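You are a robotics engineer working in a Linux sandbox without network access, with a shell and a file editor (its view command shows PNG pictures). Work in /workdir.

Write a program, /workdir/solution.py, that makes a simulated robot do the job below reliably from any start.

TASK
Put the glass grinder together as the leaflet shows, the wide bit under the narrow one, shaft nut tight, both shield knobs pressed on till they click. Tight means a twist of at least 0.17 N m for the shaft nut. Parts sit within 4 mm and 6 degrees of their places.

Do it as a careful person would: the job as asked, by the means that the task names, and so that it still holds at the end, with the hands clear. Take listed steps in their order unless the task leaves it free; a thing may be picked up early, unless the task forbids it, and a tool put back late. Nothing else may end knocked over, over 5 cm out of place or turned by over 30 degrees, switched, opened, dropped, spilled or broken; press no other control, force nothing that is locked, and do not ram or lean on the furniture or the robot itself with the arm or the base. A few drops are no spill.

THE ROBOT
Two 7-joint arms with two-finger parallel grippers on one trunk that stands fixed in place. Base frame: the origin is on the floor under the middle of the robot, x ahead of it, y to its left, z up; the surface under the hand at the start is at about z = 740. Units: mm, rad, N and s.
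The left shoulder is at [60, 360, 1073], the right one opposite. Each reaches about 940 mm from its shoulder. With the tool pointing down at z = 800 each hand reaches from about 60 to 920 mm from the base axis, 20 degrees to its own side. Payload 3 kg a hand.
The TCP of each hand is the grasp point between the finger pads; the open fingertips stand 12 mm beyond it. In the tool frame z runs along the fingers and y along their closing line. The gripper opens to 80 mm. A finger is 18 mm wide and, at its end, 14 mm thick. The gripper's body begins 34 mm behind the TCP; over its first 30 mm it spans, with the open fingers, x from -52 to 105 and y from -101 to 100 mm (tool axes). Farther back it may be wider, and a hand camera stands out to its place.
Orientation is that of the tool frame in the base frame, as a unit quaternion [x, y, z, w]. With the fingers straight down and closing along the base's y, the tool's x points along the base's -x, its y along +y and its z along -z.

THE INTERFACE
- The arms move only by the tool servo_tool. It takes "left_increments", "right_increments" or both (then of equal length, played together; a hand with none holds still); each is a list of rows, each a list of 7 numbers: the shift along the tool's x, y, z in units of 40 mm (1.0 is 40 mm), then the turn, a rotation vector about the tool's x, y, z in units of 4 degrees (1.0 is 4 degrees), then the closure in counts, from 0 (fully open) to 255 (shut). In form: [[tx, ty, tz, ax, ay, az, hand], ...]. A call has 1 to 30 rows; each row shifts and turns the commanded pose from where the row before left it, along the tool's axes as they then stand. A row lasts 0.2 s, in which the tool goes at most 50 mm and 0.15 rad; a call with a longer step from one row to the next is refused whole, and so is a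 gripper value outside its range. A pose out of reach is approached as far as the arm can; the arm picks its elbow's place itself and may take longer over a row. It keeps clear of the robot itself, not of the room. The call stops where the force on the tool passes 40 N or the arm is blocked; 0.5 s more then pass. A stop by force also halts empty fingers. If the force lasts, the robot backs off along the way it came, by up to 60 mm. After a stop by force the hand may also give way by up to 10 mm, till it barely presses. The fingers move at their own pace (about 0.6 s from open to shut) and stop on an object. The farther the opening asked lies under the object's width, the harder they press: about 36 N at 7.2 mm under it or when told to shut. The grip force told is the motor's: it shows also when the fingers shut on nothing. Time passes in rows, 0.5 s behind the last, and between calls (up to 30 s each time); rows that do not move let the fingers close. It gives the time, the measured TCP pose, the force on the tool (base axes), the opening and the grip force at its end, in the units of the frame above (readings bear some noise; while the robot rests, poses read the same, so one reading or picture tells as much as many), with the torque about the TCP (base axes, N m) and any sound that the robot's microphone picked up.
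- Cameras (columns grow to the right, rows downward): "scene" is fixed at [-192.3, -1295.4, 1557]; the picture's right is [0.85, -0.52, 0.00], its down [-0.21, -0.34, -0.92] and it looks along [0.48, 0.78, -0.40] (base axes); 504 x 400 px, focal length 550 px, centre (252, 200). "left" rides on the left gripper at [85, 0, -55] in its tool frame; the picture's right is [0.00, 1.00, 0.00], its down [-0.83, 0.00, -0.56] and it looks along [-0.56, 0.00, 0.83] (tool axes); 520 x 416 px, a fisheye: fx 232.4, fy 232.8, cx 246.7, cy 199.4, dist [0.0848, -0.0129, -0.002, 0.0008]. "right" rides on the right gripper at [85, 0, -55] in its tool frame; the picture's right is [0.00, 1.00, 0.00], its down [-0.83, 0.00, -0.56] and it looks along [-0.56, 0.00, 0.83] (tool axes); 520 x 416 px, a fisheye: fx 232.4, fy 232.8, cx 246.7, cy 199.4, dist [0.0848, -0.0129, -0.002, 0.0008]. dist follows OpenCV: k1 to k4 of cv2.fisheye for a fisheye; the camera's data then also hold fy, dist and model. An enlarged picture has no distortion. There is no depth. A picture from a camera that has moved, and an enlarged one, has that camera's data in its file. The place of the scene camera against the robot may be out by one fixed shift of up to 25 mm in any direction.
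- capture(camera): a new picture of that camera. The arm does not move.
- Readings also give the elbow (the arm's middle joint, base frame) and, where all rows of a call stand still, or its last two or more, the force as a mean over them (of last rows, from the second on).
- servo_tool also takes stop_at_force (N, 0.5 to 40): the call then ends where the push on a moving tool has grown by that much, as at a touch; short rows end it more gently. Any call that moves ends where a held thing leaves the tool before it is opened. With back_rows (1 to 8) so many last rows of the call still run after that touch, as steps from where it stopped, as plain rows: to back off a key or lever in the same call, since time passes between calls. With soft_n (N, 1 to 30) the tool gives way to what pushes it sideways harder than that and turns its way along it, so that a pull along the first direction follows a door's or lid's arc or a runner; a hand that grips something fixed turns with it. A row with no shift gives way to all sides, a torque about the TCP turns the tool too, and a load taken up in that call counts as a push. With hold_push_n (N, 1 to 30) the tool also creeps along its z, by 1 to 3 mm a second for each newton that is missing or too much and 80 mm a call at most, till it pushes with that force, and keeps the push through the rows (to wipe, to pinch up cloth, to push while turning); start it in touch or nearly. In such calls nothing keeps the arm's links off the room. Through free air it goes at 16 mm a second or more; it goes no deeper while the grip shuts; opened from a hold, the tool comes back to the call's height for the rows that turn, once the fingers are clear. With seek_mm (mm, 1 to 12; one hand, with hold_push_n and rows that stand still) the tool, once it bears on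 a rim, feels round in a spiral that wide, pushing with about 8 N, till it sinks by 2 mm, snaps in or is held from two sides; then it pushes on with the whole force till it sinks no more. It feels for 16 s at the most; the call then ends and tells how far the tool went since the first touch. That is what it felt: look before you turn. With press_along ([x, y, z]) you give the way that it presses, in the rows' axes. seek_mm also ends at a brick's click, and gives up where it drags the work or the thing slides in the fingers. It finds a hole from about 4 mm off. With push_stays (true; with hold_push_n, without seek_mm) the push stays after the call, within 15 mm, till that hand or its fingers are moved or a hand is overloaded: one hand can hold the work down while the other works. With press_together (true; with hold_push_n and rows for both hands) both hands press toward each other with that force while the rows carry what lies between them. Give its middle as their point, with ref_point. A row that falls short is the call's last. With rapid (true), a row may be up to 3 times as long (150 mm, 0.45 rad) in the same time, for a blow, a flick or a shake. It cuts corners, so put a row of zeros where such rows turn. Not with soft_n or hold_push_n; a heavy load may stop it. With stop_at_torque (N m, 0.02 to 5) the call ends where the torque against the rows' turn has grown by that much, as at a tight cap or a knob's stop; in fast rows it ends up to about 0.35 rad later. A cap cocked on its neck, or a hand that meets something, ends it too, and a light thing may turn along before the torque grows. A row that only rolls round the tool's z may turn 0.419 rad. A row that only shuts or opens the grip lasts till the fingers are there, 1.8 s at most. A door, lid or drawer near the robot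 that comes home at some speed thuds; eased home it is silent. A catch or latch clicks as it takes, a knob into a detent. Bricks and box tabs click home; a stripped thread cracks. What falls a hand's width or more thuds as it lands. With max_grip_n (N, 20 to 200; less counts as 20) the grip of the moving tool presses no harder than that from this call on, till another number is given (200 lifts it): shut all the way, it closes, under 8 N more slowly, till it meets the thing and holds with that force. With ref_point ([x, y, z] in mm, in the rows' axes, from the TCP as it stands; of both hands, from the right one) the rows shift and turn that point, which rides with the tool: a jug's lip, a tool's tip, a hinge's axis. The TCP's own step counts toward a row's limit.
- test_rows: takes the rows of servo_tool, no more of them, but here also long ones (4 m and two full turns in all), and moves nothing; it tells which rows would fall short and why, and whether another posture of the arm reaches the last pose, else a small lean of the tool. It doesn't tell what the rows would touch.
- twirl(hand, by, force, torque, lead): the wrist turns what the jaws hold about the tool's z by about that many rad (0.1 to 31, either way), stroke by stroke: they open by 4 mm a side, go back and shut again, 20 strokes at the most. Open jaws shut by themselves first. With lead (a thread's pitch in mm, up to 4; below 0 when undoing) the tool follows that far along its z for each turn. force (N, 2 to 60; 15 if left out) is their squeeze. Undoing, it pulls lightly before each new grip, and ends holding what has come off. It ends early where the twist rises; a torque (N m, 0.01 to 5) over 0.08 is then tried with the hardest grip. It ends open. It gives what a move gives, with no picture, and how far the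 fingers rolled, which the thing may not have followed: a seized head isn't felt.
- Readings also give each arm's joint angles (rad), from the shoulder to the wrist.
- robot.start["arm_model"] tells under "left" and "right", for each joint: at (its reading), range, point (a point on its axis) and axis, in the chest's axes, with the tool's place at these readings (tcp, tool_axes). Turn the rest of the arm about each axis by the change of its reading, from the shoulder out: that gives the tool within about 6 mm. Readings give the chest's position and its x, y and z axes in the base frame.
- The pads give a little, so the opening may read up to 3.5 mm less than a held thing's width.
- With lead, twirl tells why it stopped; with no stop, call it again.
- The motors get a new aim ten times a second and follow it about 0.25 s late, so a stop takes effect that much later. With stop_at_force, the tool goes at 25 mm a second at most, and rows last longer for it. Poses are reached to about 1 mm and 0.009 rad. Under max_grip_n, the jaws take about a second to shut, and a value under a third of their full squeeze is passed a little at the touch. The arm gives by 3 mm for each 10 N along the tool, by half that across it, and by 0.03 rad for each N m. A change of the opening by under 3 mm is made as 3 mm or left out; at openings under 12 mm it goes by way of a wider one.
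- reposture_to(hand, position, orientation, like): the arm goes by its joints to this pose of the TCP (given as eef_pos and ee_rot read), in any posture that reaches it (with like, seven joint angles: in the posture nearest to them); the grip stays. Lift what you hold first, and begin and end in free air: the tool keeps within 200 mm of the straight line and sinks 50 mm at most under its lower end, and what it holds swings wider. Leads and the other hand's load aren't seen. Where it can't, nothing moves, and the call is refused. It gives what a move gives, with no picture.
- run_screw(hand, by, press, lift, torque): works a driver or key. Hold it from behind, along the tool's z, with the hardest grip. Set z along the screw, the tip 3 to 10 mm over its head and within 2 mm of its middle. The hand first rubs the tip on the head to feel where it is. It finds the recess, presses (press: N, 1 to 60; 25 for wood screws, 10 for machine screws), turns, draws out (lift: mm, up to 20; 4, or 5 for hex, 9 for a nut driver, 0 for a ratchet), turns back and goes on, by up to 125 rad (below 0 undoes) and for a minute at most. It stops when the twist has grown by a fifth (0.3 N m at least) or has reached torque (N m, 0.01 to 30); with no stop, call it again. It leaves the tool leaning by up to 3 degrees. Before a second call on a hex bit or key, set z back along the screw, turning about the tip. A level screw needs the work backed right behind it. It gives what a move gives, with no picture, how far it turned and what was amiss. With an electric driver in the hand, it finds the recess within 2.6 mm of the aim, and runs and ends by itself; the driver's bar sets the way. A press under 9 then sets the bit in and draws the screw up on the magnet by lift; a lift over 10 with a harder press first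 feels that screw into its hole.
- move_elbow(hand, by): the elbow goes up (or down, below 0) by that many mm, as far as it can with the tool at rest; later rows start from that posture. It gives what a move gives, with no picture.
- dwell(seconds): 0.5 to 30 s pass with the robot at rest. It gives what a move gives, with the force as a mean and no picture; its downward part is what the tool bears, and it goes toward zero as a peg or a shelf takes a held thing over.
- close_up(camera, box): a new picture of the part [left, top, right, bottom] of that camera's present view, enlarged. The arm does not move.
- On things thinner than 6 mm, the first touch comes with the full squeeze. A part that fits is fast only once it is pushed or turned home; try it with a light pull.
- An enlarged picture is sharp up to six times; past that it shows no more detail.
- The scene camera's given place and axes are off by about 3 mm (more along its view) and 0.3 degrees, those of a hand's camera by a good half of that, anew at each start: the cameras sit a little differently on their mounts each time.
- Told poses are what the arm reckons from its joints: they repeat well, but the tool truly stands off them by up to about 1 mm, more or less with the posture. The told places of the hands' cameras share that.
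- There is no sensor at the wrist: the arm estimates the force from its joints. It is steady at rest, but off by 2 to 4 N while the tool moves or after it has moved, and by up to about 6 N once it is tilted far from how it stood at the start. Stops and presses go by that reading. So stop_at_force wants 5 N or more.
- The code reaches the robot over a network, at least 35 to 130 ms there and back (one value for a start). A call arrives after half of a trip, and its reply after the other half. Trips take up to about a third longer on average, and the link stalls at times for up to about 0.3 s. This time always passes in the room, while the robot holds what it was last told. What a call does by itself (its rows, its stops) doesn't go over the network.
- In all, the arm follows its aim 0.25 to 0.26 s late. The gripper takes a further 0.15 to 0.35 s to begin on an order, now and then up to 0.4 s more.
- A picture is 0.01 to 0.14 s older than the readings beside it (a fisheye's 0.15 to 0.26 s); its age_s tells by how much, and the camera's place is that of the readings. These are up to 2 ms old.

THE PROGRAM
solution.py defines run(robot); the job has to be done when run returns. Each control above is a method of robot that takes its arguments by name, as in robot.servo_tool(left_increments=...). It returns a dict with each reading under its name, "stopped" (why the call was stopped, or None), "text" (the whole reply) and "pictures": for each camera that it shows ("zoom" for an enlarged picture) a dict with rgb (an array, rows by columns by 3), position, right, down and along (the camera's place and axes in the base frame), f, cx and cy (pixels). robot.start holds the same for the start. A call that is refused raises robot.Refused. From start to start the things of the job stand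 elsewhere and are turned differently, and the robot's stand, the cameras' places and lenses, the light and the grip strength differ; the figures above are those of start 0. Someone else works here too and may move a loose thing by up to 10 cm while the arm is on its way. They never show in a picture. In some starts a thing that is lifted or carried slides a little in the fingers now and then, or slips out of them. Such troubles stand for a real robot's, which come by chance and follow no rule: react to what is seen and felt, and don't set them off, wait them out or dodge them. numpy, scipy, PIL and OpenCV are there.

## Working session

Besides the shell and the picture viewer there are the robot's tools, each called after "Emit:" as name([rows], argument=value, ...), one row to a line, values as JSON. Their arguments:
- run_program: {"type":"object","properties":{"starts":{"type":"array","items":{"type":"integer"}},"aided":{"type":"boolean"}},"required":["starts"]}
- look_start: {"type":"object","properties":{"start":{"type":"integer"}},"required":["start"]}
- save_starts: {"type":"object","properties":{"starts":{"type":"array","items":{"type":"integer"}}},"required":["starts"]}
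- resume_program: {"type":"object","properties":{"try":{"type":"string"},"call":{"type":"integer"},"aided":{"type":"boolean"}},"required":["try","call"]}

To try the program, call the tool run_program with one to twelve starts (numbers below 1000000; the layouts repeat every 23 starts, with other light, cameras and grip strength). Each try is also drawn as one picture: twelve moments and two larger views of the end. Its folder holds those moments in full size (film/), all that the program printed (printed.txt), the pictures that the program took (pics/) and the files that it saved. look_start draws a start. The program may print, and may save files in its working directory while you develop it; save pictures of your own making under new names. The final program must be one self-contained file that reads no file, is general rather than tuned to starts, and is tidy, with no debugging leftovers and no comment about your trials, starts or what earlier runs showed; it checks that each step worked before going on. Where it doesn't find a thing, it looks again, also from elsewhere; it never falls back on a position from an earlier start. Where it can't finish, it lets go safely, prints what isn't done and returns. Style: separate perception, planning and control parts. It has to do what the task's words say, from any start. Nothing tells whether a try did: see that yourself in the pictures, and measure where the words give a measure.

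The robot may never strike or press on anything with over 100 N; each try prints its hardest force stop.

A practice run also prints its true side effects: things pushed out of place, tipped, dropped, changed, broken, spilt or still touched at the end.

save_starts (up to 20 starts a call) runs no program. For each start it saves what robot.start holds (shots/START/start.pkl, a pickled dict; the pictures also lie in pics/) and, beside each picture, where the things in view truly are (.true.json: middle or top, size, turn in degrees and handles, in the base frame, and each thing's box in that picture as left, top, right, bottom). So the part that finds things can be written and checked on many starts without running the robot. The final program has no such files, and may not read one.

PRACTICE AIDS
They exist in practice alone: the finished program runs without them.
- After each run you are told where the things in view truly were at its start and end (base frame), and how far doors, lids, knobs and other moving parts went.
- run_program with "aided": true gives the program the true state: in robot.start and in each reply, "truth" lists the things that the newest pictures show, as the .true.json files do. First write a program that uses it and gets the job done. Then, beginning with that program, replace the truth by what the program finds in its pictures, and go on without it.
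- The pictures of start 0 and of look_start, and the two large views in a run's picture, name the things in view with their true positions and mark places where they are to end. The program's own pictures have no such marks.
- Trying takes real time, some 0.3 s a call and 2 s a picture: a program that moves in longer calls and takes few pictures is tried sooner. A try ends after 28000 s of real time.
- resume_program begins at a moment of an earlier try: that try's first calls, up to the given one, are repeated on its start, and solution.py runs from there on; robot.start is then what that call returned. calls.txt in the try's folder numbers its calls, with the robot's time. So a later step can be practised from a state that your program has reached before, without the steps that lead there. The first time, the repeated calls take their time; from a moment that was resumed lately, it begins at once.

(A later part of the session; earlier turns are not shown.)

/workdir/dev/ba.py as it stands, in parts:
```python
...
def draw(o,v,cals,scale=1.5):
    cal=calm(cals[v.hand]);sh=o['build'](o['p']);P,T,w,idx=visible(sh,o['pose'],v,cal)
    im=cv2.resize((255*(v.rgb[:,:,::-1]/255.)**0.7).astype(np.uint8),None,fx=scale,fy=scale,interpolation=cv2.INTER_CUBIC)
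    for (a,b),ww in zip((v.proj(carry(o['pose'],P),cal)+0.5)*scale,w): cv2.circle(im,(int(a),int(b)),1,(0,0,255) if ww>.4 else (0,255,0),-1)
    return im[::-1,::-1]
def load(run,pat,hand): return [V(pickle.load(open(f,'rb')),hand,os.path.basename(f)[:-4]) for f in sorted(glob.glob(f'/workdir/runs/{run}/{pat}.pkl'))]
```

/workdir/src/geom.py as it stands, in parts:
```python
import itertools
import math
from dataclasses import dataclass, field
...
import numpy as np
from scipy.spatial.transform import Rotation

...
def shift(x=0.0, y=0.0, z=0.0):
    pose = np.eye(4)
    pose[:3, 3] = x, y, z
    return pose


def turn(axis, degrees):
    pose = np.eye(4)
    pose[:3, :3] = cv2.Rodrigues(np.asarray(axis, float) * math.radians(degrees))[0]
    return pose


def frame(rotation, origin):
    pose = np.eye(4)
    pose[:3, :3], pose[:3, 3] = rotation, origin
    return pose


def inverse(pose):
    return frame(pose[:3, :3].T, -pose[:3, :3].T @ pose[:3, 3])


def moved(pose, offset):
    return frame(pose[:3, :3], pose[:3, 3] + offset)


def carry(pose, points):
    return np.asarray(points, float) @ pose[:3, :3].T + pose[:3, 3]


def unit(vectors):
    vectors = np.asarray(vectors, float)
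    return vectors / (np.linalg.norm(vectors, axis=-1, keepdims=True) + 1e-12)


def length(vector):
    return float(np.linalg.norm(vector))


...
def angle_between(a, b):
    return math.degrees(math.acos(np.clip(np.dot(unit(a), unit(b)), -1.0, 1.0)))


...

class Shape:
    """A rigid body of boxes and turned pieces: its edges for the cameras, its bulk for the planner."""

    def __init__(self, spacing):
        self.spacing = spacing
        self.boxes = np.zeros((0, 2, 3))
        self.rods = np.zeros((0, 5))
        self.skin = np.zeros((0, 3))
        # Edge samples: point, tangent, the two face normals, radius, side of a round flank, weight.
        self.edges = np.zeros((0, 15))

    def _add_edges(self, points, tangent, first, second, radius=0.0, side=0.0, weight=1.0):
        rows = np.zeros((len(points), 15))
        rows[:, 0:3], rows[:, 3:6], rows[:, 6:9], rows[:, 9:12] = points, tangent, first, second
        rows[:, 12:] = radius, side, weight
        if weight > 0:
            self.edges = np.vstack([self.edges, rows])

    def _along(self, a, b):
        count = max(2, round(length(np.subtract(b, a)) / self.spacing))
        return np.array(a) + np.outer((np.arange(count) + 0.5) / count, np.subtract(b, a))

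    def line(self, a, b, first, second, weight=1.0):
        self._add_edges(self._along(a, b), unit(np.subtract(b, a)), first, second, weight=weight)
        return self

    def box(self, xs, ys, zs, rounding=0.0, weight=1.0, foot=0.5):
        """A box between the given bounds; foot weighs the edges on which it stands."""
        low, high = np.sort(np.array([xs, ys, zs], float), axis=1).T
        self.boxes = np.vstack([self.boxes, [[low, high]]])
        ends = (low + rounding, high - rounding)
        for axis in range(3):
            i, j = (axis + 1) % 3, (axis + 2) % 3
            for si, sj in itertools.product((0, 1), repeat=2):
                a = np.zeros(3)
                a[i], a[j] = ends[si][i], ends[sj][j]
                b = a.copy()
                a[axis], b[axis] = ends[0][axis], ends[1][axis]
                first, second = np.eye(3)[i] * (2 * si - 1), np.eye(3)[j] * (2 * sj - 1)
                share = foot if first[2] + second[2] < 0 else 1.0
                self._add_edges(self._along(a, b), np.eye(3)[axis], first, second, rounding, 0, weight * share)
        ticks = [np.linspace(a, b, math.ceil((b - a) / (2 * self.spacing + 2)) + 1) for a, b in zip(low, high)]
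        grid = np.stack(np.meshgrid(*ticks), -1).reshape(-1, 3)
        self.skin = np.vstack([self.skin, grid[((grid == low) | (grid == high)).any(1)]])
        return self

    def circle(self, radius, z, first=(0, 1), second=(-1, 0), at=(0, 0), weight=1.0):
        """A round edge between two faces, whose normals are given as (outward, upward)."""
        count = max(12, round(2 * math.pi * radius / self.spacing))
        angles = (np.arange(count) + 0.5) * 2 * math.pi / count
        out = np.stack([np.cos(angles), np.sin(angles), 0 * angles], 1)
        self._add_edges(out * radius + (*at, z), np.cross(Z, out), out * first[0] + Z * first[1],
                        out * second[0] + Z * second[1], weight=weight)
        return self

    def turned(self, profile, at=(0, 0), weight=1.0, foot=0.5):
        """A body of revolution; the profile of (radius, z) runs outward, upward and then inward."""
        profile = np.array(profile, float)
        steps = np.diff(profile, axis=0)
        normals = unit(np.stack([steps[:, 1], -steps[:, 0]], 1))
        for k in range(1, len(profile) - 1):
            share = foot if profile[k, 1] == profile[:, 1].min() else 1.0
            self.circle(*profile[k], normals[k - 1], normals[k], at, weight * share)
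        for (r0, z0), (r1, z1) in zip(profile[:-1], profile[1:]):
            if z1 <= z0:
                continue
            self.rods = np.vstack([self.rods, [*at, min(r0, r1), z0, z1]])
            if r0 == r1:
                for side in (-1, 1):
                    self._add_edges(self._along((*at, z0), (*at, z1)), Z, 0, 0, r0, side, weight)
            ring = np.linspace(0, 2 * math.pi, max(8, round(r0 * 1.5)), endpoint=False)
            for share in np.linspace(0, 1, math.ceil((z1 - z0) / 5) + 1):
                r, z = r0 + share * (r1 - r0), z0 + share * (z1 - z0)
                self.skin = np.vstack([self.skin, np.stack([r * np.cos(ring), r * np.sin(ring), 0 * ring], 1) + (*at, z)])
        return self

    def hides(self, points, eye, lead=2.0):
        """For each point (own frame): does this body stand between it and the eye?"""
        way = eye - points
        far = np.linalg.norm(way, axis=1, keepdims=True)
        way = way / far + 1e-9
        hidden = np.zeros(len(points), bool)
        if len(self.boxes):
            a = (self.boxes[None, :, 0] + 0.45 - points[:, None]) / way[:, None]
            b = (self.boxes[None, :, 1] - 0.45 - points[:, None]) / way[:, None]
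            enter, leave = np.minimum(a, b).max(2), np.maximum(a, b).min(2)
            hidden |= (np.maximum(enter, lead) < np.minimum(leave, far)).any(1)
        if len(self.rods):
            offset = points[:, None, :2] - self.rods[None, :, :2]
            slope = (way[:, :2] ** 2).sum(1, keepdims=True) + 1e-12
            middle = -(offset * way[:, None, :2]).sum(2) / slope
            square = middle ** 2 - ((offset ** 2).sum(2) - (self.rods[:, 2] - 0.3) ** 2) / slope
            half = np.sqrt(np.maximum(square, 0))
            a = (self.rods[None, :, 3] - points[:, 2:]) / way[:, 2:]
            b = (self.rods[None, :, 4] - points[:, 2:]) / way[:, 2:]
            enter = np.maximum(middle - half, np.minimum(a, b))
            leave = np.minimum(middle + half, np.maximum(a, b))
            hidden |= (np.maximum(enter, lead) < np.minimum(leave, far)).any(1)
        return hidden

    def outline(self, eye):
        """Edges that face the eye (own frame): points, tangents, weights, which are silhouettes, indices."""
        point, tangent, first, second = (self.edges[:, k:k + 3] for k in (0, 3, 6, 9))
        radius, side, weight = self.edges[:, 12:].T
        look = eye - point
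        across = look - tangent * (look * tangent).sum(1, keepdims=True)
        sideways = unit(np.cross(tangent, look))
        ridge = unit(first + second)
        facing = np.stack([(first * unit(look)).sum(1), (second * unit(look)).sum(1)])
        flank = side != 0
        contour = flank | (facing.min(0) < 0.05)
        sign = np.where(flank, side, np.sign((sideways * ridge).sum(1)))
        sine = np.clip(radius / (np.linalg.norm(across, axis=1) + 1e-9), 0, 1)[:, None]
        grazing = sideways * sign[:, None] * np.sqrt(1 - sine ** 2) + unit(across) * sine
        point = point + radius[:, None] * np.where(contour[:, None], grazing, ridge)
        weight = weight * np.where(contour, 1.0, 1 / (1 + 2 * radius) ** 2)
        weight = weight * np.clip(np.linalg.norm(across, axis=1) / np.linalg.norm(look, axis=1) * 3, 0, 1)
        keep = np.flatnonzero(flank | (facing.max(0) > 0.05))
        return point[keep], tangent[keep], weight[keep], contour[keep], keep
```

View /tmp/m.png

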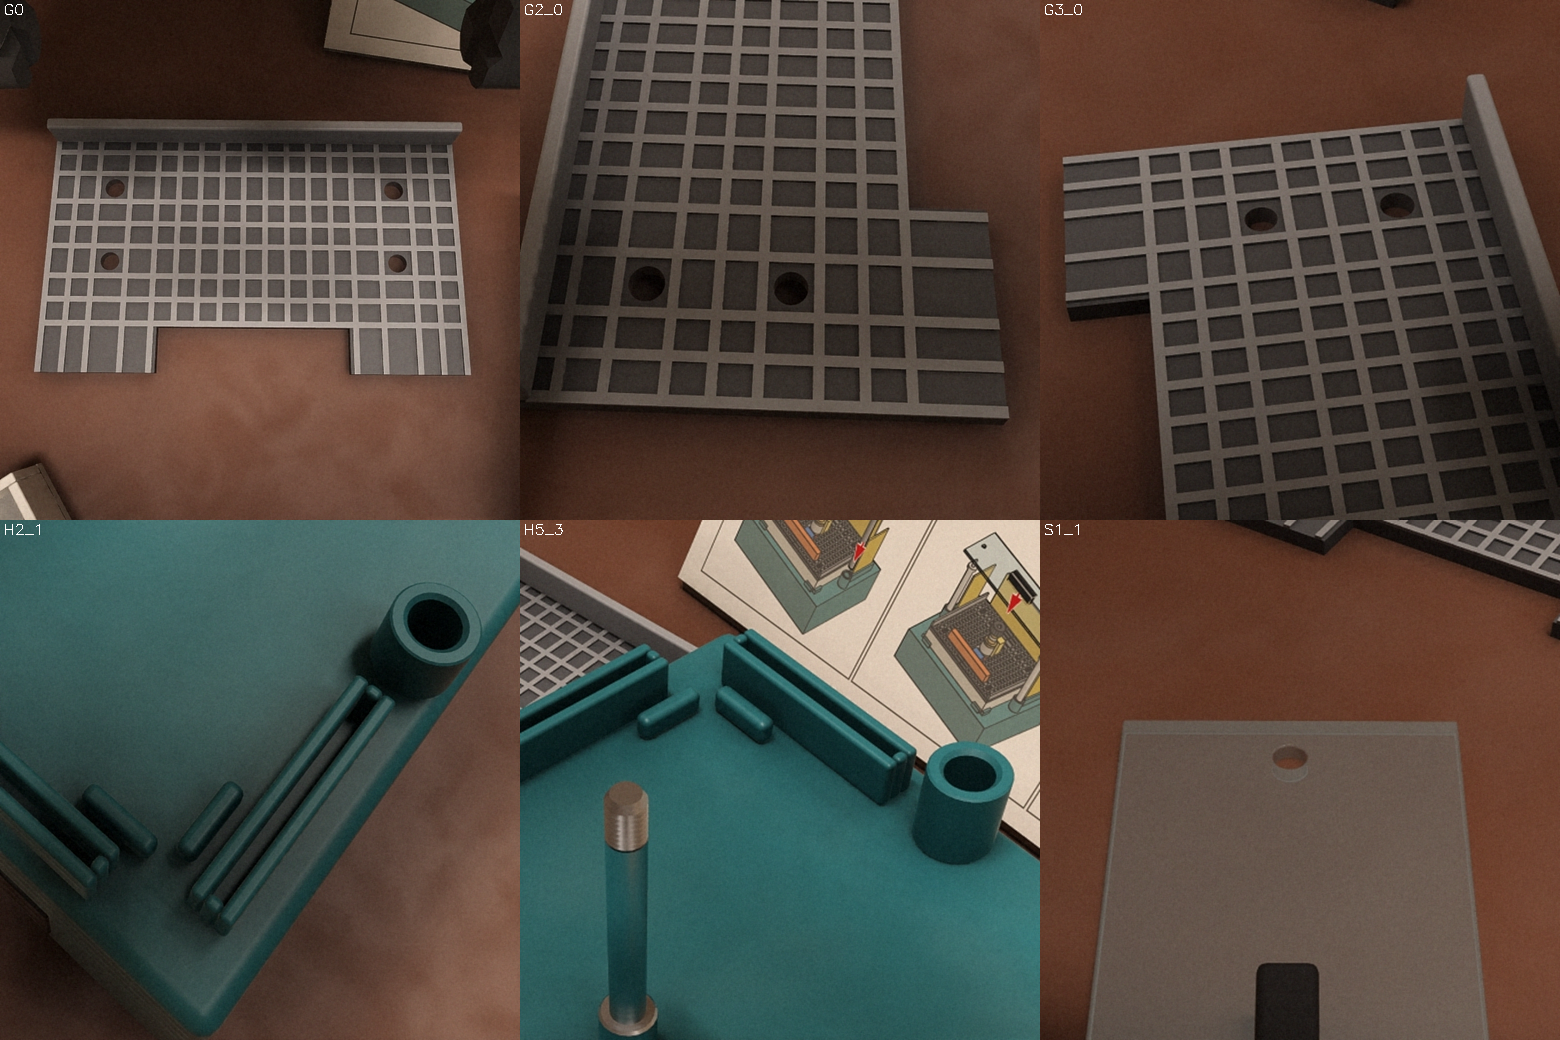

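```bash
cd /workdir/dev; python3 - <<'E'
import json,pickle,glob,sys
sys.path.insert(0,'../src')
from geom import *
np.set_printoptions(precision=4,suppress=True,linewidth=170)
S={}
for s in range(23):
    for t in json.load(open(f'../shots/{s}/pics/000_scene.true.json'))['things']: S.setdefault(t['name'],set()).add(tuple(t['size']))
print(S)
for s in range(0,23,2):
    st=pickle.load(open(f'../shots/{s}/start.pkl','rb'))
    for h in ('left','right'):
        p=st['pictures'][h];T=frame(Rotation.from_quat(st[h+'_ee_rot']).as_matrix(),st[h+'_eef_pos'])
        M=inverse(T)@frame(np.stack([p['right'],p['down'],p['along']],1),p['position'])
        print(s,h,M[:3,3].round(1),M[:3,2],p['f'],p['fy'],p['cx'],p['cy'],p['dist'][:2], st['chest position'],st['chest axes'][0])
E
cat > t4.py <<'E'
from ba import *
def hand(w):
    s=Shape(2.5)
    for a in(-1,1):
        s.box((-9,9),(a*w/2,a*(w/2+14)),(-6,12)).box((-10,10),(a*(w/2+5),a*(w/2+21)),(-16,-6)).box((-10.5,10.5),(a*(w/2+9),a*(w/2+26.5)),(-34,-16))
    s.box((-21,21),(-101,101),(-62,-34)).box((-26,26),(-103,103),(-100,-62))
    s.box((-52,-24),(-19,19),(-84,-44))
    s.box((70,108),(-15,15),(-82,-46)).box((26,80),(-6,6),(-98,-64))
    s.turned([(0,-250),(46,-250),(46,-112),(34,-112),(34,-100),(0,-100)])
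    return s
cals={'left':np.array([-1.1,-2.9,0,.002,-.0037,0])}
ims=[]
for k,az in enumerate((0,90,-90)):
    o=dict(build=lambda p:hand(80),p=None,pose=shift(500,-150,1050)@turn(Z,az)@turn(Y,180))
    for n in ('g%d'%k,'g%d_0'%k): ims.append(draw(o,load('009_start0',n,'left')[0],cals,1))
cv2.imwrite('/tmp/m.png',np.vstack([np.hstack(ims[0::2]),np.hstack(ims[1::2])]))
E
python3 t4.py
```

```text
{'grinder housing': {(240.0, 190.0, 150.0)}, 'water tray': {(180.0, 150.0, 30.0)}, 'work grid': {(89.0, 150.0, 17.0)}, 'shaft seal': {(24.0, 24.0, 8.0)}, 'wide grinding bit': {(25.0, 25.0, 25.0)}, 'narrow grinding bit': {(17.0, 17.0, 20.0)}, 'wick sponge': {(24.0, 16.0, 42.0)}, 'filler block': {(24.0, 16.0, 25.0)}, 'straight fence': {(110.0, 12.0, 24.0)}, 'wide splash guard': {(160.0, 3.0, 85.0)}, 'narrow splash guard': {(56.0, 3.0, 85.0)}, 'shield post': {(18.0, 18.0, 128.0)}, 'eye shield': {(240.0, 80.0, 20.0)}}
0 left [ 85.4   0.1 -55.7] [-0.563   0.001   0.8264] 232.4 232.8 246.7 199.4 [ 0.0848 -0.0129] [0.0, 0.1, 1073.0] [1.0, 0.0004, 0.0]
0 right [ 84.4   0.9 -55.3] [-0.5637  0.0015  0.8259] 232.4 232.8 246.7 199.4 [ 0.0848 -0.0129] [0.0, 0.1, 1073.0] [1.0, 0.0004, 0.0]
2 left [ 84.7  -0.3 -55.8] [-0.5625  0.0019  0.8268] 232.4 232.8 246.7 199.4 [ 0.0848 -0.0129] [-0.0, 0.1, 1072.8] [1.0, 0.0004, 0.0]
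2 right [ 85.9  -0.9 -55.3] [-0.5631  0.0012  0.8264] 232.4 232.8 246.7 199.4 [ 0.0848 -0.0129] [-0.0, 0.1, 1072.8] [1.0, 0.0004, 0.0]
4 left [ 85.1   0.3 -55.4] [-0.5618 -0.0019  0.8272] 232.4 232.8 246.7 199.4 [ 0.0848 -0.0129] [-0.2, -0.0, 1073.0] [1.0, 0.0004, 0.0]
4 right [ 84.2   0.3 -55.2] [-0.5615 -0.0009  0.8275] 232.4 232.8 246.7 199.4 [ 0.0848 -0.0129] [-0.2, -0.0, 1073.0] [1.0, 0.0004, 0.0]
6 left [ 84.8   0.4 -55.7] [-0.5615 -0.0004  0.8275] 232.4 232.8 246.7 199.4 [ 0.0848 -0.0129] [-0.1, 0.1, 1072.8] [1.0, 0.0004, 0.0]
6 right [ 84.2  -1.1 -55.6] [-0.56   -0.0002  0.8284] 232.4 232.8 246.7 199.4 [ 0.0848 -0.0129] [-0.1, 0.1, 1072.8] [1.0, 0.0004, 0.0]
8 left [ 85.1   0.4 -55.6] [-0.5629  0.0004  0.8265] 232.4 232.8 246.7 199.4 [ 0.0848 -0.0129] [-0.1, 0.2, 1072.9] [1.0, 0.0004, 0.0]
8 right [ 84.7  -1.  -55.3] [-0.5629 -0.0001  0.8265] 232.4 232.8 246.7 199.4 [ 0.0848 -0.0129] [-0.1, 0.2, 1072.9] [1.0, 0.0004, 0.0]
10 left [ 85.   -0.3 -55.8] [-0.5617 -0.0002  0.8273] 232.4 232.8 246.7 199.4 [ 0.0848 -0.0129] [-0.0, 0.1, 1072.9] [1.0, 0.0004, 0.0]
10 right [ 85.4  -1.  -55. ] [-0.5618  0.0003  0.8273] 232.4 232.8 246.7 199.4 [ 0.0848 -0.0129] [-0.0, 0.1, 1072.9] [1.0, 0.0004, 0.0]
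12 left [ 84.7   0.1 -55.6] [-0.5624  0.0008  0.8269] 232.4 232.8 246.7 199.4 [ 0.0848 -0.0129] [-0.0, 0.1, 1072.9] [1.0, 0.0004, 0.0]
12 right [ 84.8  -1.  -55.3] [-0.5623 -0.0003  0.827 ] 232.4 232.8 246.7 199.4 [ 0.0848 -0.0129] [-0.0, 0.1, 1072.9] [1.0, 0.0004, 0.0]
14 left [ 85.1  -0.1 -55.5] [-0.5628  0.0006  0.8266] 232.4 232.8 246.7 199.4 [ 0.0848 -0.0129] [-0.1, -0.1, 1072.9] [1.0, 0.0004, 0.0]
14 right [ 85.9   0.  -55.4] [-0.5623  0.0002  0.8269] 232.4 232.8 246.7 199.4 [ 0.0848 -0.0129] [-0.1, -0.1, 1072.9] [1.0, 0.0004, 0.0]
16 left [ 85.    0.1 -55.2] [-0.563  -0.0006  0.8265] 232.4 232.8 246.7 199.4 [ 0.0848 -0.0129] [0.3, 0.1, 1073.0] [1.0, 0.0004, 0.0]
16 right [ 85.9   0.4 -55.3] [-0.5625 -0.0005  0.8267] 232.4 232.8 246.7 199.4 [ 0.0848 -0.0129] [0.3, 0.1, 1073.0] [1.0, 0.0004, 0.0]
18 left [ 84.7  -0.3 -56. ] [-0.5617  0.0004  0.8272] 232.4 232.8 246.7 199.4 [ 0.0848 -0.0129] [-0.1, 0.1, 1073.1] [1.0, 0.0004, 0.0]
18 right [ 86.2  -0.7 -55.6] [-0.5623 -0.0003  0.8269] 232.4 232.8 246.7 199.4 [ 0.0848 -0.0129] [-0.1, 0.1, 1073.1] [1.0, 0.0004, 0.0]
20 left [ 85.1  -0.1 -55.4] [-0.5616  0.0021  0.8275] 232.4 232.8 246.7 199.4 [ 0.0848 -0.0129] [-0.1, 0.2, 1073.2] [1.0, 0.0004, 0.0]
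20 right [ 85.6   1.  -55.2] [-0.5615  0.0014  0.8275] 232.4 232.8 246.7 199.4 [ 0.0848 -0.0129] [-0.1, 0.2, 1073.2] [1.0, 0.0004, 0.0]
22 left [ 85.    0.2 -55.5] [-0.5627 -0.0015  0.8267] 232.4 232.8 246.7 199.4 [ 0.0848 -0.0129] [-0.1, -0.1, 1072.9] [1.0, 0.0004, 0.0]
22 right [ 84.   -0.2 -55. ] [-0.5621 -0.0008  0.8271] 232.4 232.8 246.7 199.4 [ 0.0848 -0.0129] [-0.1, -0.1, 1072.9] [1.0, 0.0004, 0.0]
```

View /tmp/m.png

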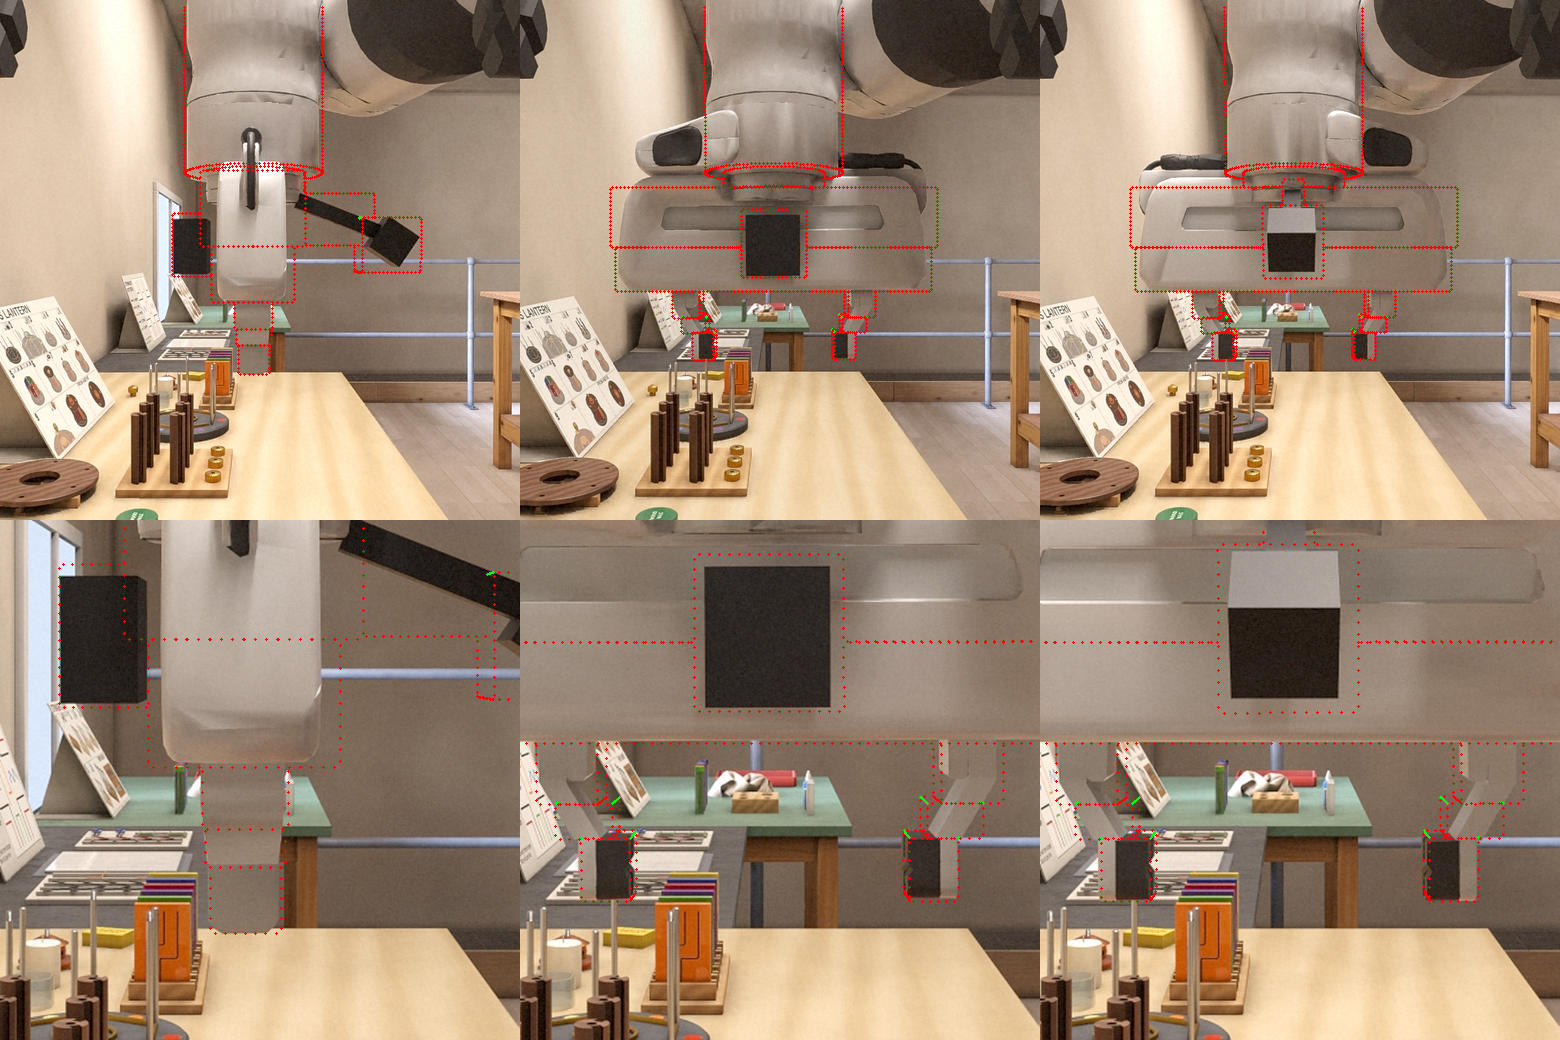

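```bash
cd /workdir/src; python3 - <<'E'
s=open('geom.py').read()
i=s.index('class Shape:')
s=s[:i]+'''class Shape:
    """A rigid body of boxes and turned pieces: its edges for the cameras, its bulk for the planner."""

    def __init__(self, spacing):
        self.spacing = spacing
        self.boxes = np.zeros((0, 2, 3))
        self.rods = np.zeros((0, 5))
        self.skin = np.zeros((0, 3))
        # Edge samples: point, tangent, the two face normals, radius, side of a round flank, weight.
        self.edges = np.zeros((0, 15))

    def _add_edges(self, points, tangent, first, second, radius=0.0, side=0.0, weight=1.0):
        rows = np.zeros((len(points), 15))
        rows[:, 0:3], rows[:, 3:6], rows[:, 6:9], rows[:, 9:12] = points, tangent, first, second
        rows[:, 12:] = radius, side, weight
        if weight > 0:
            self.edges = np.vstack([self.edges, rows])

    def line(self, a, b, first, second, radius=0.0, side=0.0, weight=1.0):
        """A straight edge between two faces with the given normals."""
        way = np.subtract(b, a)
        count = max(2, round(length(way) / self.spacing))
        points = a + np.outer((np.arange(count) + 0.5) / count, way)
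        self._add_edges(points, unit(way), first, second, radius, side, weight)
        return self

    def circle(self, radius, z, first=(0, 1), second=(-1, 0), at=(0, 0), weight=1.0):
        """A round edge between two faces, whose normals are given as (outward, upward)."""
        out = ring(max(12, round(2 * math.pi * radius / self.spacing)))
        self._add_edges(out * radius + (*at, z), np.cross(Z, out), out * first[0] + Z * first[1],
                        out * second[0] + Z * second[1], weight=weight)
        return self

    def box(self, xs, ys, zs, rounding=0.0, weight=1.0, foot=0.5):
        """A box between the given bounds; foot weighs the edges on which it stands."""
        bounds = np.sort(np.array([xs, ys, zs], float), axis=1).T
        self.boxes = np.vstack([self.boxes, [bounds]])
        for axis, si, sj in itertools.product(range(3), (0, 1), (0, 1)):
            i, j = (axis + 1) % 3, (axis + 2) % 3
            first, second = np.eye(3)[i] * (2 * si - 1), np.eye(3)[j] * (2 * sj - 1)
            a, b = ends = bounds.copy()
            ends[:, i], ends[:, j] = bounds[si, i], bounds[sj, j]
            self.skin = np.vstack([self.skin, np.linspace(a, b, math.ceil(length(b - a) / (2 * self.spacing)) + 1)])
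            inward, along = -rounding * (first + second), rounding * np.eye(3)[axis]
            share = foot if first[2] + second[2] < 0 else 1.0
            self.line(a + inward + along, b + inward - along, first, second, rounding, 0, weight * share)
        return self

    def turned(self, profile, at=(0, 0), weight=1.0, foot=0.5):
        """A body of revolution; the profile of (radius, z) runs outward, upward and then inward."""
        profile = np.array(profile, float)
        steps = np.diff(profile, axis=0)
        normals = unit(np.stack([steps[:, 1], -steps[:, 0]], 1))
        for k in range(1, len(profile) - 1):
            share = foot if profile[k, 1] == profile[:, 1].min() else 1.0
            if np.cross((*steps[k - 1], 0), (*steps[k], 0))[2] < 0:
                share *= 0.5
            self.circle(*profile[k], normals[k - 1], normals[k], at, weight * share)
        for (r0, z0), (r1, z1) in zip(profile[:-1], profile[1:]):
            if z1 <= z0:
                continue
            self.rods = np.vstack([self.rods, [*at, min(r0, r1), z0, z1]])
            for side in (-1, 1) if r0 == r1 else ():
                self.line((*at, z0), (*at, z1), 0, 0, r0, side, weight)
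            for radius, z in np.linspace((r0, z0), (r1, z1), math.ceil((z1 - z0) / (6 * self.spacing)) + 1):
                self.skin = np.vstack([self.skin, ring(16) * radius + (*at, z)])
        return self

    @functools.cached_property
    def bounds(self):
        return np.array([self.skin.min(0), self.skin.max(0)])

    @property
    def centre(self):
        return self.bounds.mean(0)

    @property
    def radius(self):
        return length(self.bounds[1] - self.bounds[0]) / 2

    @functools.cached_property
    def corners(self):
        """The corners of its convex hull."""
        return self.skin[ConvexHull(self.skin).vertices]

    def distance(self, points):
        """How far each point (own frame) is from the body; negative inside."""
        beyond = np.maximum(self.boxes[:, 0] - points[:, None], points[:, None] - self.boxes[:, 1])
        radial = np.linalg.norm(points[:, None, :2] - self.rods[:, :2], axis=2) - self.rods[:, 2]
        axial = np.maximum(self.rods[:, 3] - points[:, 2:], points[:, 2:] - self.rods[:, 4])
        beyond = np.hstack([beyond, np.stack([radial, axial, np.full_like(axial, -np.inf)], 2)])
        return (np.linalg.norm(np.maximum(beyond, 0), axis=2) + np.minimum(beyond.max(2), 0)).min(1)

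    def near(self, points, margin):
        """Those of the points (own frame) that lie within a margin of its bounds."""
        return points[((points > self.bounds[0] - margin) & (points < self.bounds[1] + margin)).all(1)]

    def hides(self, points, eye, lead=2.0):
        """For each point (own frame): does this body stand between it and the eye?"""
        way = eye - points
        far = np.linalg.norm(way, axis=1, keepdims=True)
        way = way / far + 1e-9
        hidden = np.zeros(len(points), bool)
        if len(self.boxes):
            a = (self.boxes[None, :, 0] + 0.45 - points[:, None]) / way[:, None]
            b = (self.boxes[None, :, 1] - 0.45 - points[:, None]) / way[:, None]
            enter, leave = np.minimum(a, b).max(2), np.maximum(a, b).min(2)
            hidden |= (np.maximum(enter, lead) < np.minimum(leave, far)).any(1)
        if len(self.rods):
            offset = points[:, None, :2] - self.rods[None, :, :2]
            slope = (way[:, :2] ** 2).sum(1, keepdims=True) + 1e-12
            middle = -(offset * way[:, None, :2]).sum(2) / slope
            square = middle ** 2 - ((offset ** 2).sum(2) - (self.rods[:, 2] - 0.3) ** 2) / slope
            half = np.sqrt(np.maximum(square, 0))
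            a = (self.rods[None, :, 3] - points[:, 2:]) / way[:, 2:]
            b = (self.rods[None, :, 4] - points[:, 2:]) / way[:, 2:]
            enter = np.maximum(middle - half, np.minimum(a, b))
            leave = np.minimum(middle + half, np.maximum(a, b))
            hidden |= (np.maximum(enter, lead) < np.minimum(leave, far)).any(1)
        return hidden

    def outline(self, eye, most):
        """Edge samples in sight of the eye (own frame): points, outward ways, weights, which are contours."""
        edges = self.edges[::math.ceil(len(self.edges) / (2.5 * most)) | 1]
        point, tangent, first, second = (edges[:, k:k + 3] for k in (0, 3, 6, 9))
        radius, side, weight = edges[:, 12:].T
        look = unit(eye - point)
        across = look - tangent * (look * tangent).sum(1, keepdims=True)
        sideways = unit(np.cross(tangent, look))
        ridge = unit(first + second)
        facing = np.stack([(first * look).sum(1), (second * look).sum(1)])
        flank = side != 0
        contour = flank | (facing.min(0) < 0.05)
        outward = sideways * np.where(flank, side, np.where((sideways * ridge).sum(1) < 0, -1, 1))[:, None]
        sine = np.clip(radius / (np.linalg.norm(across, axis=1) * length(eye - self.centre) + 1e-9), 0, 1)[:, None]
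        grazing = outward * np.sqrt(1 - sine ** 2) + unit(across) * sine
        point = point + radius[:, None] * np.where(contour[:, None], grazing, ridge)
        weight = weight * np.where(contour, 1.0, 0.6 / (1 + 2 * radius) ** 2)
        weight = weight * np.clip(np.linalg.norm(across, axis=1) * 3, 0, 1)
        keep = np.flatnonzero((flank | (facing.max(0) > 0.05)) & (weight > 0.04))
        keep = keep[~self.hides(point[keep], eye)]
        return point[keep], outward[keep], weight[keep], contour[keep]


def clearance(shape, pose, other, other_pose, cap):
    """The gap between two bodies, up to cap; negative where they overlap."""
    if length(carry(pose, shape.centre) - carry(other_pose, other.centre)) > shape.radius + other.radius + cap:
        return cap
    relative = inverse(pose) @ other_pose
    least = cap
    for body, points in ((shape, carry(relative, other.skin)), (other, carry(inverse(relative), shape.skin))):
        points = body.near(points, least)
        if len(points):
            least = min(least, body.distance(points).min())
    return least
'''
s=s.replace('import itertools\n','import functools\nimport itertools\n').replace('from scipy.spatial.transform','from scipy.spatial import ConvexHull\nfrom scipy.spatial.transform')
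s=s.replace('''class Shape:''','''def ring(count):
    """Level unit vectors, evenly spread."""
    angles = (np.arange(count) + 0.5) * 2 * math.pi / count
    return np.stack([np.cos(angles), np.sin(angles), 0 * angles], 1)


class Shape:''')
import shutil; shutil.copy('geom.py','../dev/geom_old.py')
open('geom.py','w').write(s)
E
cd ../dev; sed -i 's/^from geom import \*/from geom_old import */' ba.py pmodels.py
cat > ../src/parts.py <<'E'
from geom import *

# ======================================================================
# THE KIT: each part's frame lies under its middle, upright as assembled
# ======================================================================

TABLE = 740.0
SIDES = (-1, 1)
DECK = 70.0


def housing_shape():
    """Origin under the shaft; the long slot is at the back, toward +y."""
    shape = Shape(2.5).box((-120, 120), (-90, 100), (0, DECK), 3, foot=0.3)
    shape.turned([(0, DECK), (6.4, DECK), (6.4, 85), (4, 85), (4, 149.2), (3.2, 150), (0, 150)])
    for a in SIDES:
        shape.turned([(0, DECK), (10.3, DECK), (10.3, 92), (7.6, 92), (6.3, 90.7), (6.3, DECK)], (107 * a, 0))
        shape.box((-84, 84), (90 + 1.85 * a, 90 + 5.4 * a), (DECK, 84), 1.5)
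        for b in SIDES:
            shape.box((102 * a + 1.85 * b, 102 * a + 5.4 * b), (18, 82), (DECK, 84), 1.5)
            shape.box((90.8 * a, 95.8 * a), (55 * b, 75 * b), (DECK, 77), 1.8)
            shape.box((68 * a, 88 * a), (75.8 * b, 80.8 * b), (DECK, 77), 1.8)
    return shape


def tray_shape():
    shape = Shape(2.0).box((-90, 90), (-75, 75), (0, 4), 0.3, weight=0.3)
    shape.turned([(0, 4), (11, 4), (11, 14), (7.35, 14), (7.35, 4)])
    for a in SIDES:
        shape.box((87 * a, 90 * a), (-75, 75), (4, 24), 0.3, foot=0)
        shape.box((-87, 87), (72 * a, 75 * a), (4, 24), 0.3, foot=0)
        for b in SIDES:
            shape.turned([(0, 4), (5.5, 4), (5.5, 24), (3, 24), (3, 29.2), (2.2, 30), (0, 30)], (68 * a, 52 * b))
            shape.box((-15.6, 15.6), (23 * a + 8.6 * b, 23 * a + 11.6 * b), (4, 10), 1)
            shape.box((12.6 * b, 15.6 * b), (23 * a - 8.6, 23 * a + 8.6), (4, 10), 1)
    return shape


def grid_shape():
    """The rib runs along its +x edge, the notch is in its -x edge."""
    shape = Shape(2.0).box((-28.5, 40.5), (-75, 75), (0, 5), weight=0).box((40.5, 44.5), (-75, 75), (0, 17), 1)
    for z, normal, weight in ((0, -Z, 0.5), (5, Z, 1.0)):
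        shape.line((-28.5, -35, z), (-28.5, 35, z), normal, -X, weight=weight)
        for a in SIDES:
            shape.line((-44.5, 75 * a, z), (40.5, 75 * a, z), normal, a * Y, weight=weight)
            shape.line((-44.5, 35 * a, z), (-28.5, 35 * a, z), normal, -a * Y, weight=weight)
            shape.line((-44.5, 35 * a, 0.8 * z), (-44.5, 75 * a, 0.8 * z), normal, -X, weight=weight)
    for a in SIDES:
        shape.box((-44.5, -28.5), (35 * a, 75 * a), (0, 5), weight=0)
        shape.circle(3.5, 4, at=(23, 52 * a), weight=2).circle(3.25, 4, at=(-5, 52 * a), weight=2)
    return shape


def shield_shape():
    shape = Shape(2.5).box((-120, 120), (-40, 40), (0, 4)).box((-30, 30), (-6, 6), (4, 20), 1.5)
    for a in SIDES:
        shape.circle(4, 4, at=(107 * a, 0))
    return shape


def ring_shape(radius, height, edge, bore, lead_in, bands=()):
    shape = Shape(1.2).turned([(bore, 0), (radius - edge, 0), (radius, edge), (radius, height - edge),
                               (radius - edge, height), (bore + lead_in, height), (bore, height - lead_in),
                               (bore, lead_in), (bore + lead_in, 0), (radius - edge, 0)][1:] + [(radius, edge)], foot=1)
    for z in bands:
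        shape.circle(radius, z, (1, 0.01), (1, -0.01), weight=0.5)
    return shape


def knob_shape():
    shape = Shape(1.2).turned([(0, 0), (10, 0), (10, 12), (7.5, 14), (0, 14)], foot=1)
    return shape.circle(3.2, 0, (0, -1), (-1, 0), weight=2)


def block_shape(x, y, z, rounding):
    return Shape(1.5).box((-x / 2, x / 2), (-y / 2, y / 2), (0, z), rounding, foot=1)


def fence_shape():
    shape = Shape(1.5).box((-55, 55), (-6, 6), (7, 24), 1, foot=1)
    for a in SIDES:
        shape.turned([(0, 0), (2.75, 0), (2.75, 7), (0, 7)], (40 * a, 0))
    return shape


def post_shape():
    return Shape(1.5).turned([(0, 0), (6, 0), (6, 112), (9, 112), (9, 116), (3, 116), (3, 127.2), (2.2, 128), (0, 128)])


def board_shape():
    """Origin between the two cups for the posts."""
    shape = Shape(3.0).box((-149, 30), (-52, 177), (0, 14), 1.5)
    for a in SIDES:
        shape.turned([(0, 14), (11, 14), (11, 28), (7.5, 28), (7.5, 14)], (0, 27.5 * a))
        shape.box((-20, 20), (105 + 25 * a, 111 + 25 * a), (14, 25), 1)
    return shape


def rack_shape():
    shape = Shape(2.5).box((-48.5, 48.5), (-66.5, 66.5), (0, 12), 1.5)
    for slot, a in itertools.product((-45, 0, 45), SIDES):
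        shape.box((-43, 43), (slot + 2 * a, slot + 8 * a), (12, 28), 1)
    return shape


@functools.lru_cache(None)
def hand_shape(opening):
    """The gripper in the tool's frame, with its camera and the wrist behind it."""
    shape = Shape(3.0)
    for a in SIDES:
        for half, inner, outer, zs in ((9, 0, 14, (-6, 12)), (10, 4, 21, (-16, -6)), (10.5, 9, 26.5, (-34, -16))):
            shape.box((-half, half), (a * (opening / 2 + inner), a * (opening / 2 + outer)), zs, weight=0)
    for xs, half, zs in (((-21, 21), 101, (-52, -34)), ((-26, 26), 104, (-75, -52)), ((-33, 33), 104, (-115, -75)),
                         ((-52, -24), 18, (-82, -45)), ((71, 106), 14, (-82, -48)), ((26, 80), 6, (-98, -64)),
                         ((-47, 47), 90, (-160, -112))):
        shape.box(xs, (-half, half), zs, weight=0)
    return shape.turned([(0, -260), (50, -260), (50, -160), (0, -160)], weight=0)


@dataclass
class Pinch:
    """A face by which a part can be held: its frame closes along y; half is its extent along x and z."""
    pose: np.ndarray
    width: float
    half: tuple
    cost: float = 0.0


@dataclass(eq=False)
class Kind:
    """What is known about one sort of thing: twins are turns that leave it the same, lies how it can rest."""
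    name: str
    shape: Shape
    colour: str
    twins: list = field(default_factory=lambda: [np.eye(4)])
    lies: list = field(default_factory=lambda: [np.eye(4)])
    pinches: list = field(default_factory=list)
    is_round: bool = False

    def about_centre(self, rotation):
        return shift(*self.shape.centre) @ rotation @ shift(*-self.shape.centre)

    @functools.cached_property
    def symmetries(self):
        spins = [turn(Z, angle) for angle in range(0, 360, 15 if self.is_round else 360)]
        return np.array([self.about_centre(spin @ twin) for twin in self.twins for spin in spins])

    def gap(self, a, b):
        """Distance and angle between two poses, as far as they can be told apart."""
        distance = length(carry(a, self.shape.centre) - carry(b, self.shape.centre))
        if self.is_round:
            return distance, min(angle_between((a @ twin)[:3, 2], b[:3, 2]) for twin in self.twins)
        return distance, min(gap(a @ twin, b)[1] for twin in self.twins)

    def resting(self, rotation, x, y, z):
        """Its pose with the given turn, its middle over (x, y) and its lowest point at z."""
        middle = carry(rotation, self.shape.centre)
        return moved(rotation, (x - middle[0], y - middle[1], z - carry(rotation, self.shape.corners)[:, 2].min()))


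SAME, ROUND_ABOUT, OVER, ON_BACK, ON_END = np.eye(4), turn(Z, 180), turn(X, 180), turn(X, 90), turn(Y, 90)
BOX_TWINS = [SAME, ROUND_ABOUT, OVER, turn(Y, 180)]
ACROSS = turn(Z, 90)


def round_kind(name, shape, colour, twins, lies):
    width, _, height = shape.bounds[1] - shape.bounds[0]
    pinch = Pinch(shift(0, 0, height / 2), round(width + 0.2), (0, height / 2 - 0.5))
    return Kind(name, shape, colour, twins, lies, [pinch], True)


def block_kind(name, colour, x, y, z, rounding):
    middle = shift(0, 0, z / 2)
    pinches = [Pinch(middle, y, (x / 2, z / 2)), Pinch(middle @ ACROSS, x, (y / 2, z / 2)),
               Pinch(middle @ ON_BACK, z, (x / 2, y / 2))]
    return Kind(name, block_shape(x, y, z, rounding), colour, BOX_TWINS, [SAME, ON_BACK, ON_END],
                [pinch for pinch in pinches if pinch.width < 70])


HOUSING = Kind("housing", housing_shape(), "teal")
BOARD = Kind("board", board_shape(), "wood")
RACK = Kind("rack", rack_shape(), "wood", [SAME, ROUND_ABOUT])
TRAY = Kind("water tray", tray_shape(), "grey", [SAME, ROUND_ABOUT], pinches=[
    Pinch(shift(0, 73.5, 14), 3, (60, 10)), Pinch(shift(88.5, 0, 14) @ ACROSS, 3, (45, 10))])
GRID = Kind("work grid", grid_shape(), "grey", pinches=[Pinch(shift(42.5, 0, 11) @ ACROSS, 4, (75, 6))])
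SHIELD = Kind("eye shield", shield_shape(), "grey", [SAME, ROUND_ABOUT], pinches=[
    Pinch(shift(0, 0, 12), 12, (30, 8)), Pinch(shift(0, 0, 12) @ ACROSS, 60, (6, 8), 1.5)])
SEAL = round_kind("shaft seal", ring_shape(12, 8, 0.9, 4.15, 0.1), "red", [SAME, OVER], [SAME, ON_BACK])
WIDE_BIT = round_kind("wide bit", ring_shape(12.55, 25, 0.5, 4.2, 1, (4, 21)), "brass", [SAME, OVER], [SAME, ON_BACK])
NARROW_BIT = round_kind("narrow bit", ring_shape(8.5, 20, 0.5, 4.2, 1, (7, 13)), "brass", [SAME, OVER], [SAME, ON_BACK])
NUT = round_kind("shaft nut", ring_shape(12.4, 12, 0.2, 4.2, 0.1), "black", [SAME, OVER], [SAME, ON_BACK])
KNOB = round_kind("shield knob", knob_shape(), "black", [SAME], [SAME, ON_BACK, OVER])
POST = Kind("shield post", post_shape(), "grey", lies=[SAME, turn(X, 88.5)], is_round=True,
            pinches=[Pinch(shift(0, 0, 60), 12, (0, 50))])
FILLER = block_kind("filler block", "blue", 24, 16, 25, 1)
SPONGE = block_kind("wick sponge", "yellow", 24, 16, 42, 1.5)
WIDE_GUARD = block_kind("wide guard", "yellow", 160, 3, 85, 0.5)
NARROW_GUARD = block_kind("narrow guard", "yellow", 56, 3, 85, 0.5)
FENCE = Kind("fence", fence_shape(), "orange", [SAME, ROUND_ABOUT], [SAME, ON_BACK, OVER], [
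    Pinch(shift(0, 0, 15.5), 12, (55, 8.5)), Pinch(shift(0, 0, 15.5) @ ON_BACK, 17, (36, 6))])


@dataclass(eq=False)
class Thing:
    kind: Kind
    pose: np.ndarray

    @property
    def centre(self):
        return carry(self.pose, self.kind.shape.centre)
E
cat > data.py <<'E'
import sys,pickle,glob,json,os; sys.path.insert(0,'/workdir/src')
import numpy as np
np.set_printoptions(precision=2,suppress=True,linewidth=170)
def truth(s):
    out={}
    for c in ['scene','left','right']:
        for t in json.load(open(f'/workdir/shots/{s%23}/pics/000_{c}.true.json'))['things']: out[(t['name'],tuple(t['centre']))]=t
    return list(out.values())
E
cat > t5.py <<'E'
from data import *
from geom import *
import colorsys
rows={}
for s in range(12):
  for hand in ('left','right'):
    P=[p for p,_,h in (pickle.load(open(f,'rb')) for f in sorted(glob.glob(f'../runs/010_start{s}/v*.pkl'))) if h==hand]
    allp=np.concatenate([p['rgb'][::8,::8].reshape(-1,3) for p in P]).astype(float)
    hsv=cv2.cvtColor((allp/255).astype('f4')[None],cv2.COLOR_RGB2HSV)[0]
    m=(hsv[:,0]<26)&(hsv[:,1]>.3)&(hsv[:,1]<.7)
    tb=np.median(allp[m],0)
    def col(c):
        o=[]
        for p in P:
            Q=(np.array(c)-p['position'])@np.stack([p['right'],p['down'],p['along']],1);u,v=(Q[:2]/Q[2]*p['f']+(p['cx'],p['cy'])).astype(int)
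            if 0<u<519 and 0<v<519:o.append(p['rgb'][v,u])
        return np.median(o,0) if o else np.zeros(3)
    T={t['name']:t for t in truth(s)}
    h=lambda c:'%3d %.2f %3d'%(colorsys.rgb_to_hsv(*c)[0]*360,colorsys.rgb_to_hsv(*c)[1],max(c))
    print(s,hand[0],'table',h(tb),round(m.mean(),2),'|',' | '.join(n.split()[-1][:6]+' '+h(col(np.array(T[n]['centre'])+o)) for n,o in (('water tray',(-45,0,-10)),('straight fence',0),('wick sponge',0),('shaft seal',(8,0,3)),('wide splash guard',0),('wide grinding bit',(8,0,12)),('eye shield',(0,60,-6)))))
E
python3 t5.py
```

```text
0 l table  18 0.50  96 0.55 | tray  28 0.15 224 | fence  13 0.95 110 | sponge  36 0.91 101 | seal   5 0.82  70 | guard  34 1.00 104 | bit   0 0.00   0 | shield  16 0.59  73
0 r table  20 0.52 125 0.54 | tray   0 0.00   0 | fence  19 0.90 208 | sponge  37 0.84 146 | seal   0 0.00   0 | guard  34 0.95 133 | bit  42 0.68 222 | shield   0 0.00   0
1 l table  18 0.47 102 0.59 | tray  31 0.11 211 | fence  22 0.74 238 | sponge   0 0.00   0 | seal   9 0.79 225 | guard   0 0.00   0 | bit  32 0.75 136 | shield  18 0.57  84
1 r table  18 0.44 149 0.57 | tray   0 0.00   0 | fence  18 0.86 209 | sponge  43 0.80 175 | seal   6 0.76 240 | guard  35 0.90 145 | bit  33 0.75 148 | shield   0 0.00   0
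2 l table  19 0.46 101 0.52 | tray  36 0.14 186 | fence  19 0.95 150 | sponge  39 0.84 137 | seal   5 0.79 154 | guard  35 0.99  93 | bit  36 0.82 151 | shield  17 0.53  70
2 r table  18 0.39 130 0.52 | tray   0 0.00   0 | fence  24 0.84 186 | sponge  45 0.71 220 | seal   5 0.75 173 | guard  36 0.93 113 | bit  41 0.69 208 | shield   0 0.00   0
3 l table  21 0.51 116 0.51 | tray  34 0.19 201 | fence  23 0.70 245 | sponge  38 0.86 129 | seal   6 0.82 197 | guard  37 1.00 121 | bit  36 0.88 166 | shield  20 0.61  82
3 r table  21 0.47 163 0.53 | tray   0 0.00   0 | fence  22 0.73 228 | sponge  40 0.81 186 | seal   0 0.00   0 | guard  36 0.91 158 | bit  41 0.79 228 | shield   0 0.00   0
4 l table  20 0.45  93 0.51 | tray  50 0.09 203 | fence   0 0.00   0 | sponge  46 0.78 175 | seal   6 0.77 176 | guard  36 1.00  86 | bit  35 0.85 114 | shield  22 0.51  79
4 r table  21 0.46 134 0.53 | tray   0 0.00   0 | fence  25 0.84 250 | sponge  42 0.72 181 | seal   7 0.73 222 | guard  35 0.93 130 | bit  35 0.79 146 | shield   0 0.00   0
5 l table  18 0.51  94 0.56 | tray  31 0.17 215 | fence   0 0.00   0 | sponge   0 0.00   0 | seal   5 0.80 192 | guard   0 0.00   0 | bit  39 0.31 227 | shield  17 0.62  60
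5 r table  19 0.45 117 0.55 | tray   0 0.00   0 | fence  19 0.80 235 | sponge  39 0.85 128 | seal   6 0.80 192 | guard  33 0.86 104 | bit  34 0.17 193 | shield   0 0.00   0
6 l table  18 0.47  96 0.55 | tray  37 0.11 196 | fence   0 0.00   0 | sponge  45 0.70 242 | seal   6 0.80 211 | guard  24 0.18 113 | bit  41 0.79 224 | shield  18 0.56  64
6 r table  18 0.43 131 0.54 | tray   0 0.00   0 | fence  21 0.74 255 | sponge  41 0.77 162 | seal   6 0.76 207 | guard  37 0.91 137 | bit  40 0.33 207 | shield   0 0.00   0
7 l table  18 0.49  94 0.55 | tray  32 0.13 198 | fence  14 0.95 108 | sponge  45 0.77 216 | seal   5 0.80 204 | guard  33 0.99  87 | bit   0 0.00   0 | shield  17 0.59  63
7 r table  19 0.44 107 0.53 | tray   0 0.00   0 | fence  19 0.74 215 | sponge  48 0.75 212 | seal   8 0.75 181 | guard  35 0.92 102 | bit  43 0.46 195 | shield   0 0.00   0
8 l table  18 0.52 122 0.55 | tray  46 0.12 253 | fence   0 0.00   0 | sponge  46 0.75 253 | seal 176 0.48 126 | guard  31 0.96 131 | bit  41 0.64  92 | shield  18 0.59  88
8 r table  21 0.47 124 0.52 | tray   0 0.00   0 | fence  25 0.72 228 | sponge  46 0.75 208 | seal   9 0.75 156 | guard  38 0.92 149 | bit  36 0.83 126 | shield   0 0.00   0
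9 l table  19 0.52 139 0.51 | tray  38 0.19 244 | fence  18 0.79 222 | sponge  34 0.86 162 | seal   7 0.69 190 | guard  30 0.88 118 | bit  35 0.86 212 | shield  19 0.61  97
9 r table  22 0.41 115 0.5 | tray   0 0.00   0 | fence  18 0.81 165 | sponge  49 0.72 195 | seal   8 0.60  84 | guard  36 0.85 110 | bit  46 0.80 208 | shield   0 0.00   0
10 l table  19 0.45  91 0.55 | tray  48 0.08 205 | fence  15 1.00 111 | sponge  39 0.91  76 | seal   6 0.78 215 | guard  37 0.97  92 | bit   0 0.00   0 | shield  36 0.11  83
10 r table  18 0.41 109 0.51 | tray   0 0.00   0 | fence  19 0.73 224 | sponge  45 0.75 175 | seal   5 0.76 182 | guard  37 0.93 107 | bit  32 0.20 119 | shield   0 0.00   0
11 l table  18 0.50 115 0.58 | tray  25 0.17 215 | fence  23 0.59 226 | sponge  38 0.89 136 | seal   6 0.77 192 | guard  23 0.27 113 | bit  34 0.87 118 | shield  17 0.60  85
11 r table  18 0.40 147 0.54 | tray   0 0.00   0 | fence  22 0.60 229 | sponge  41 0.81 151 | seal   6 0.75 211 | guard  37 0.89 141 | bit  37 0.82 151 | shield   0 0.00   0
```

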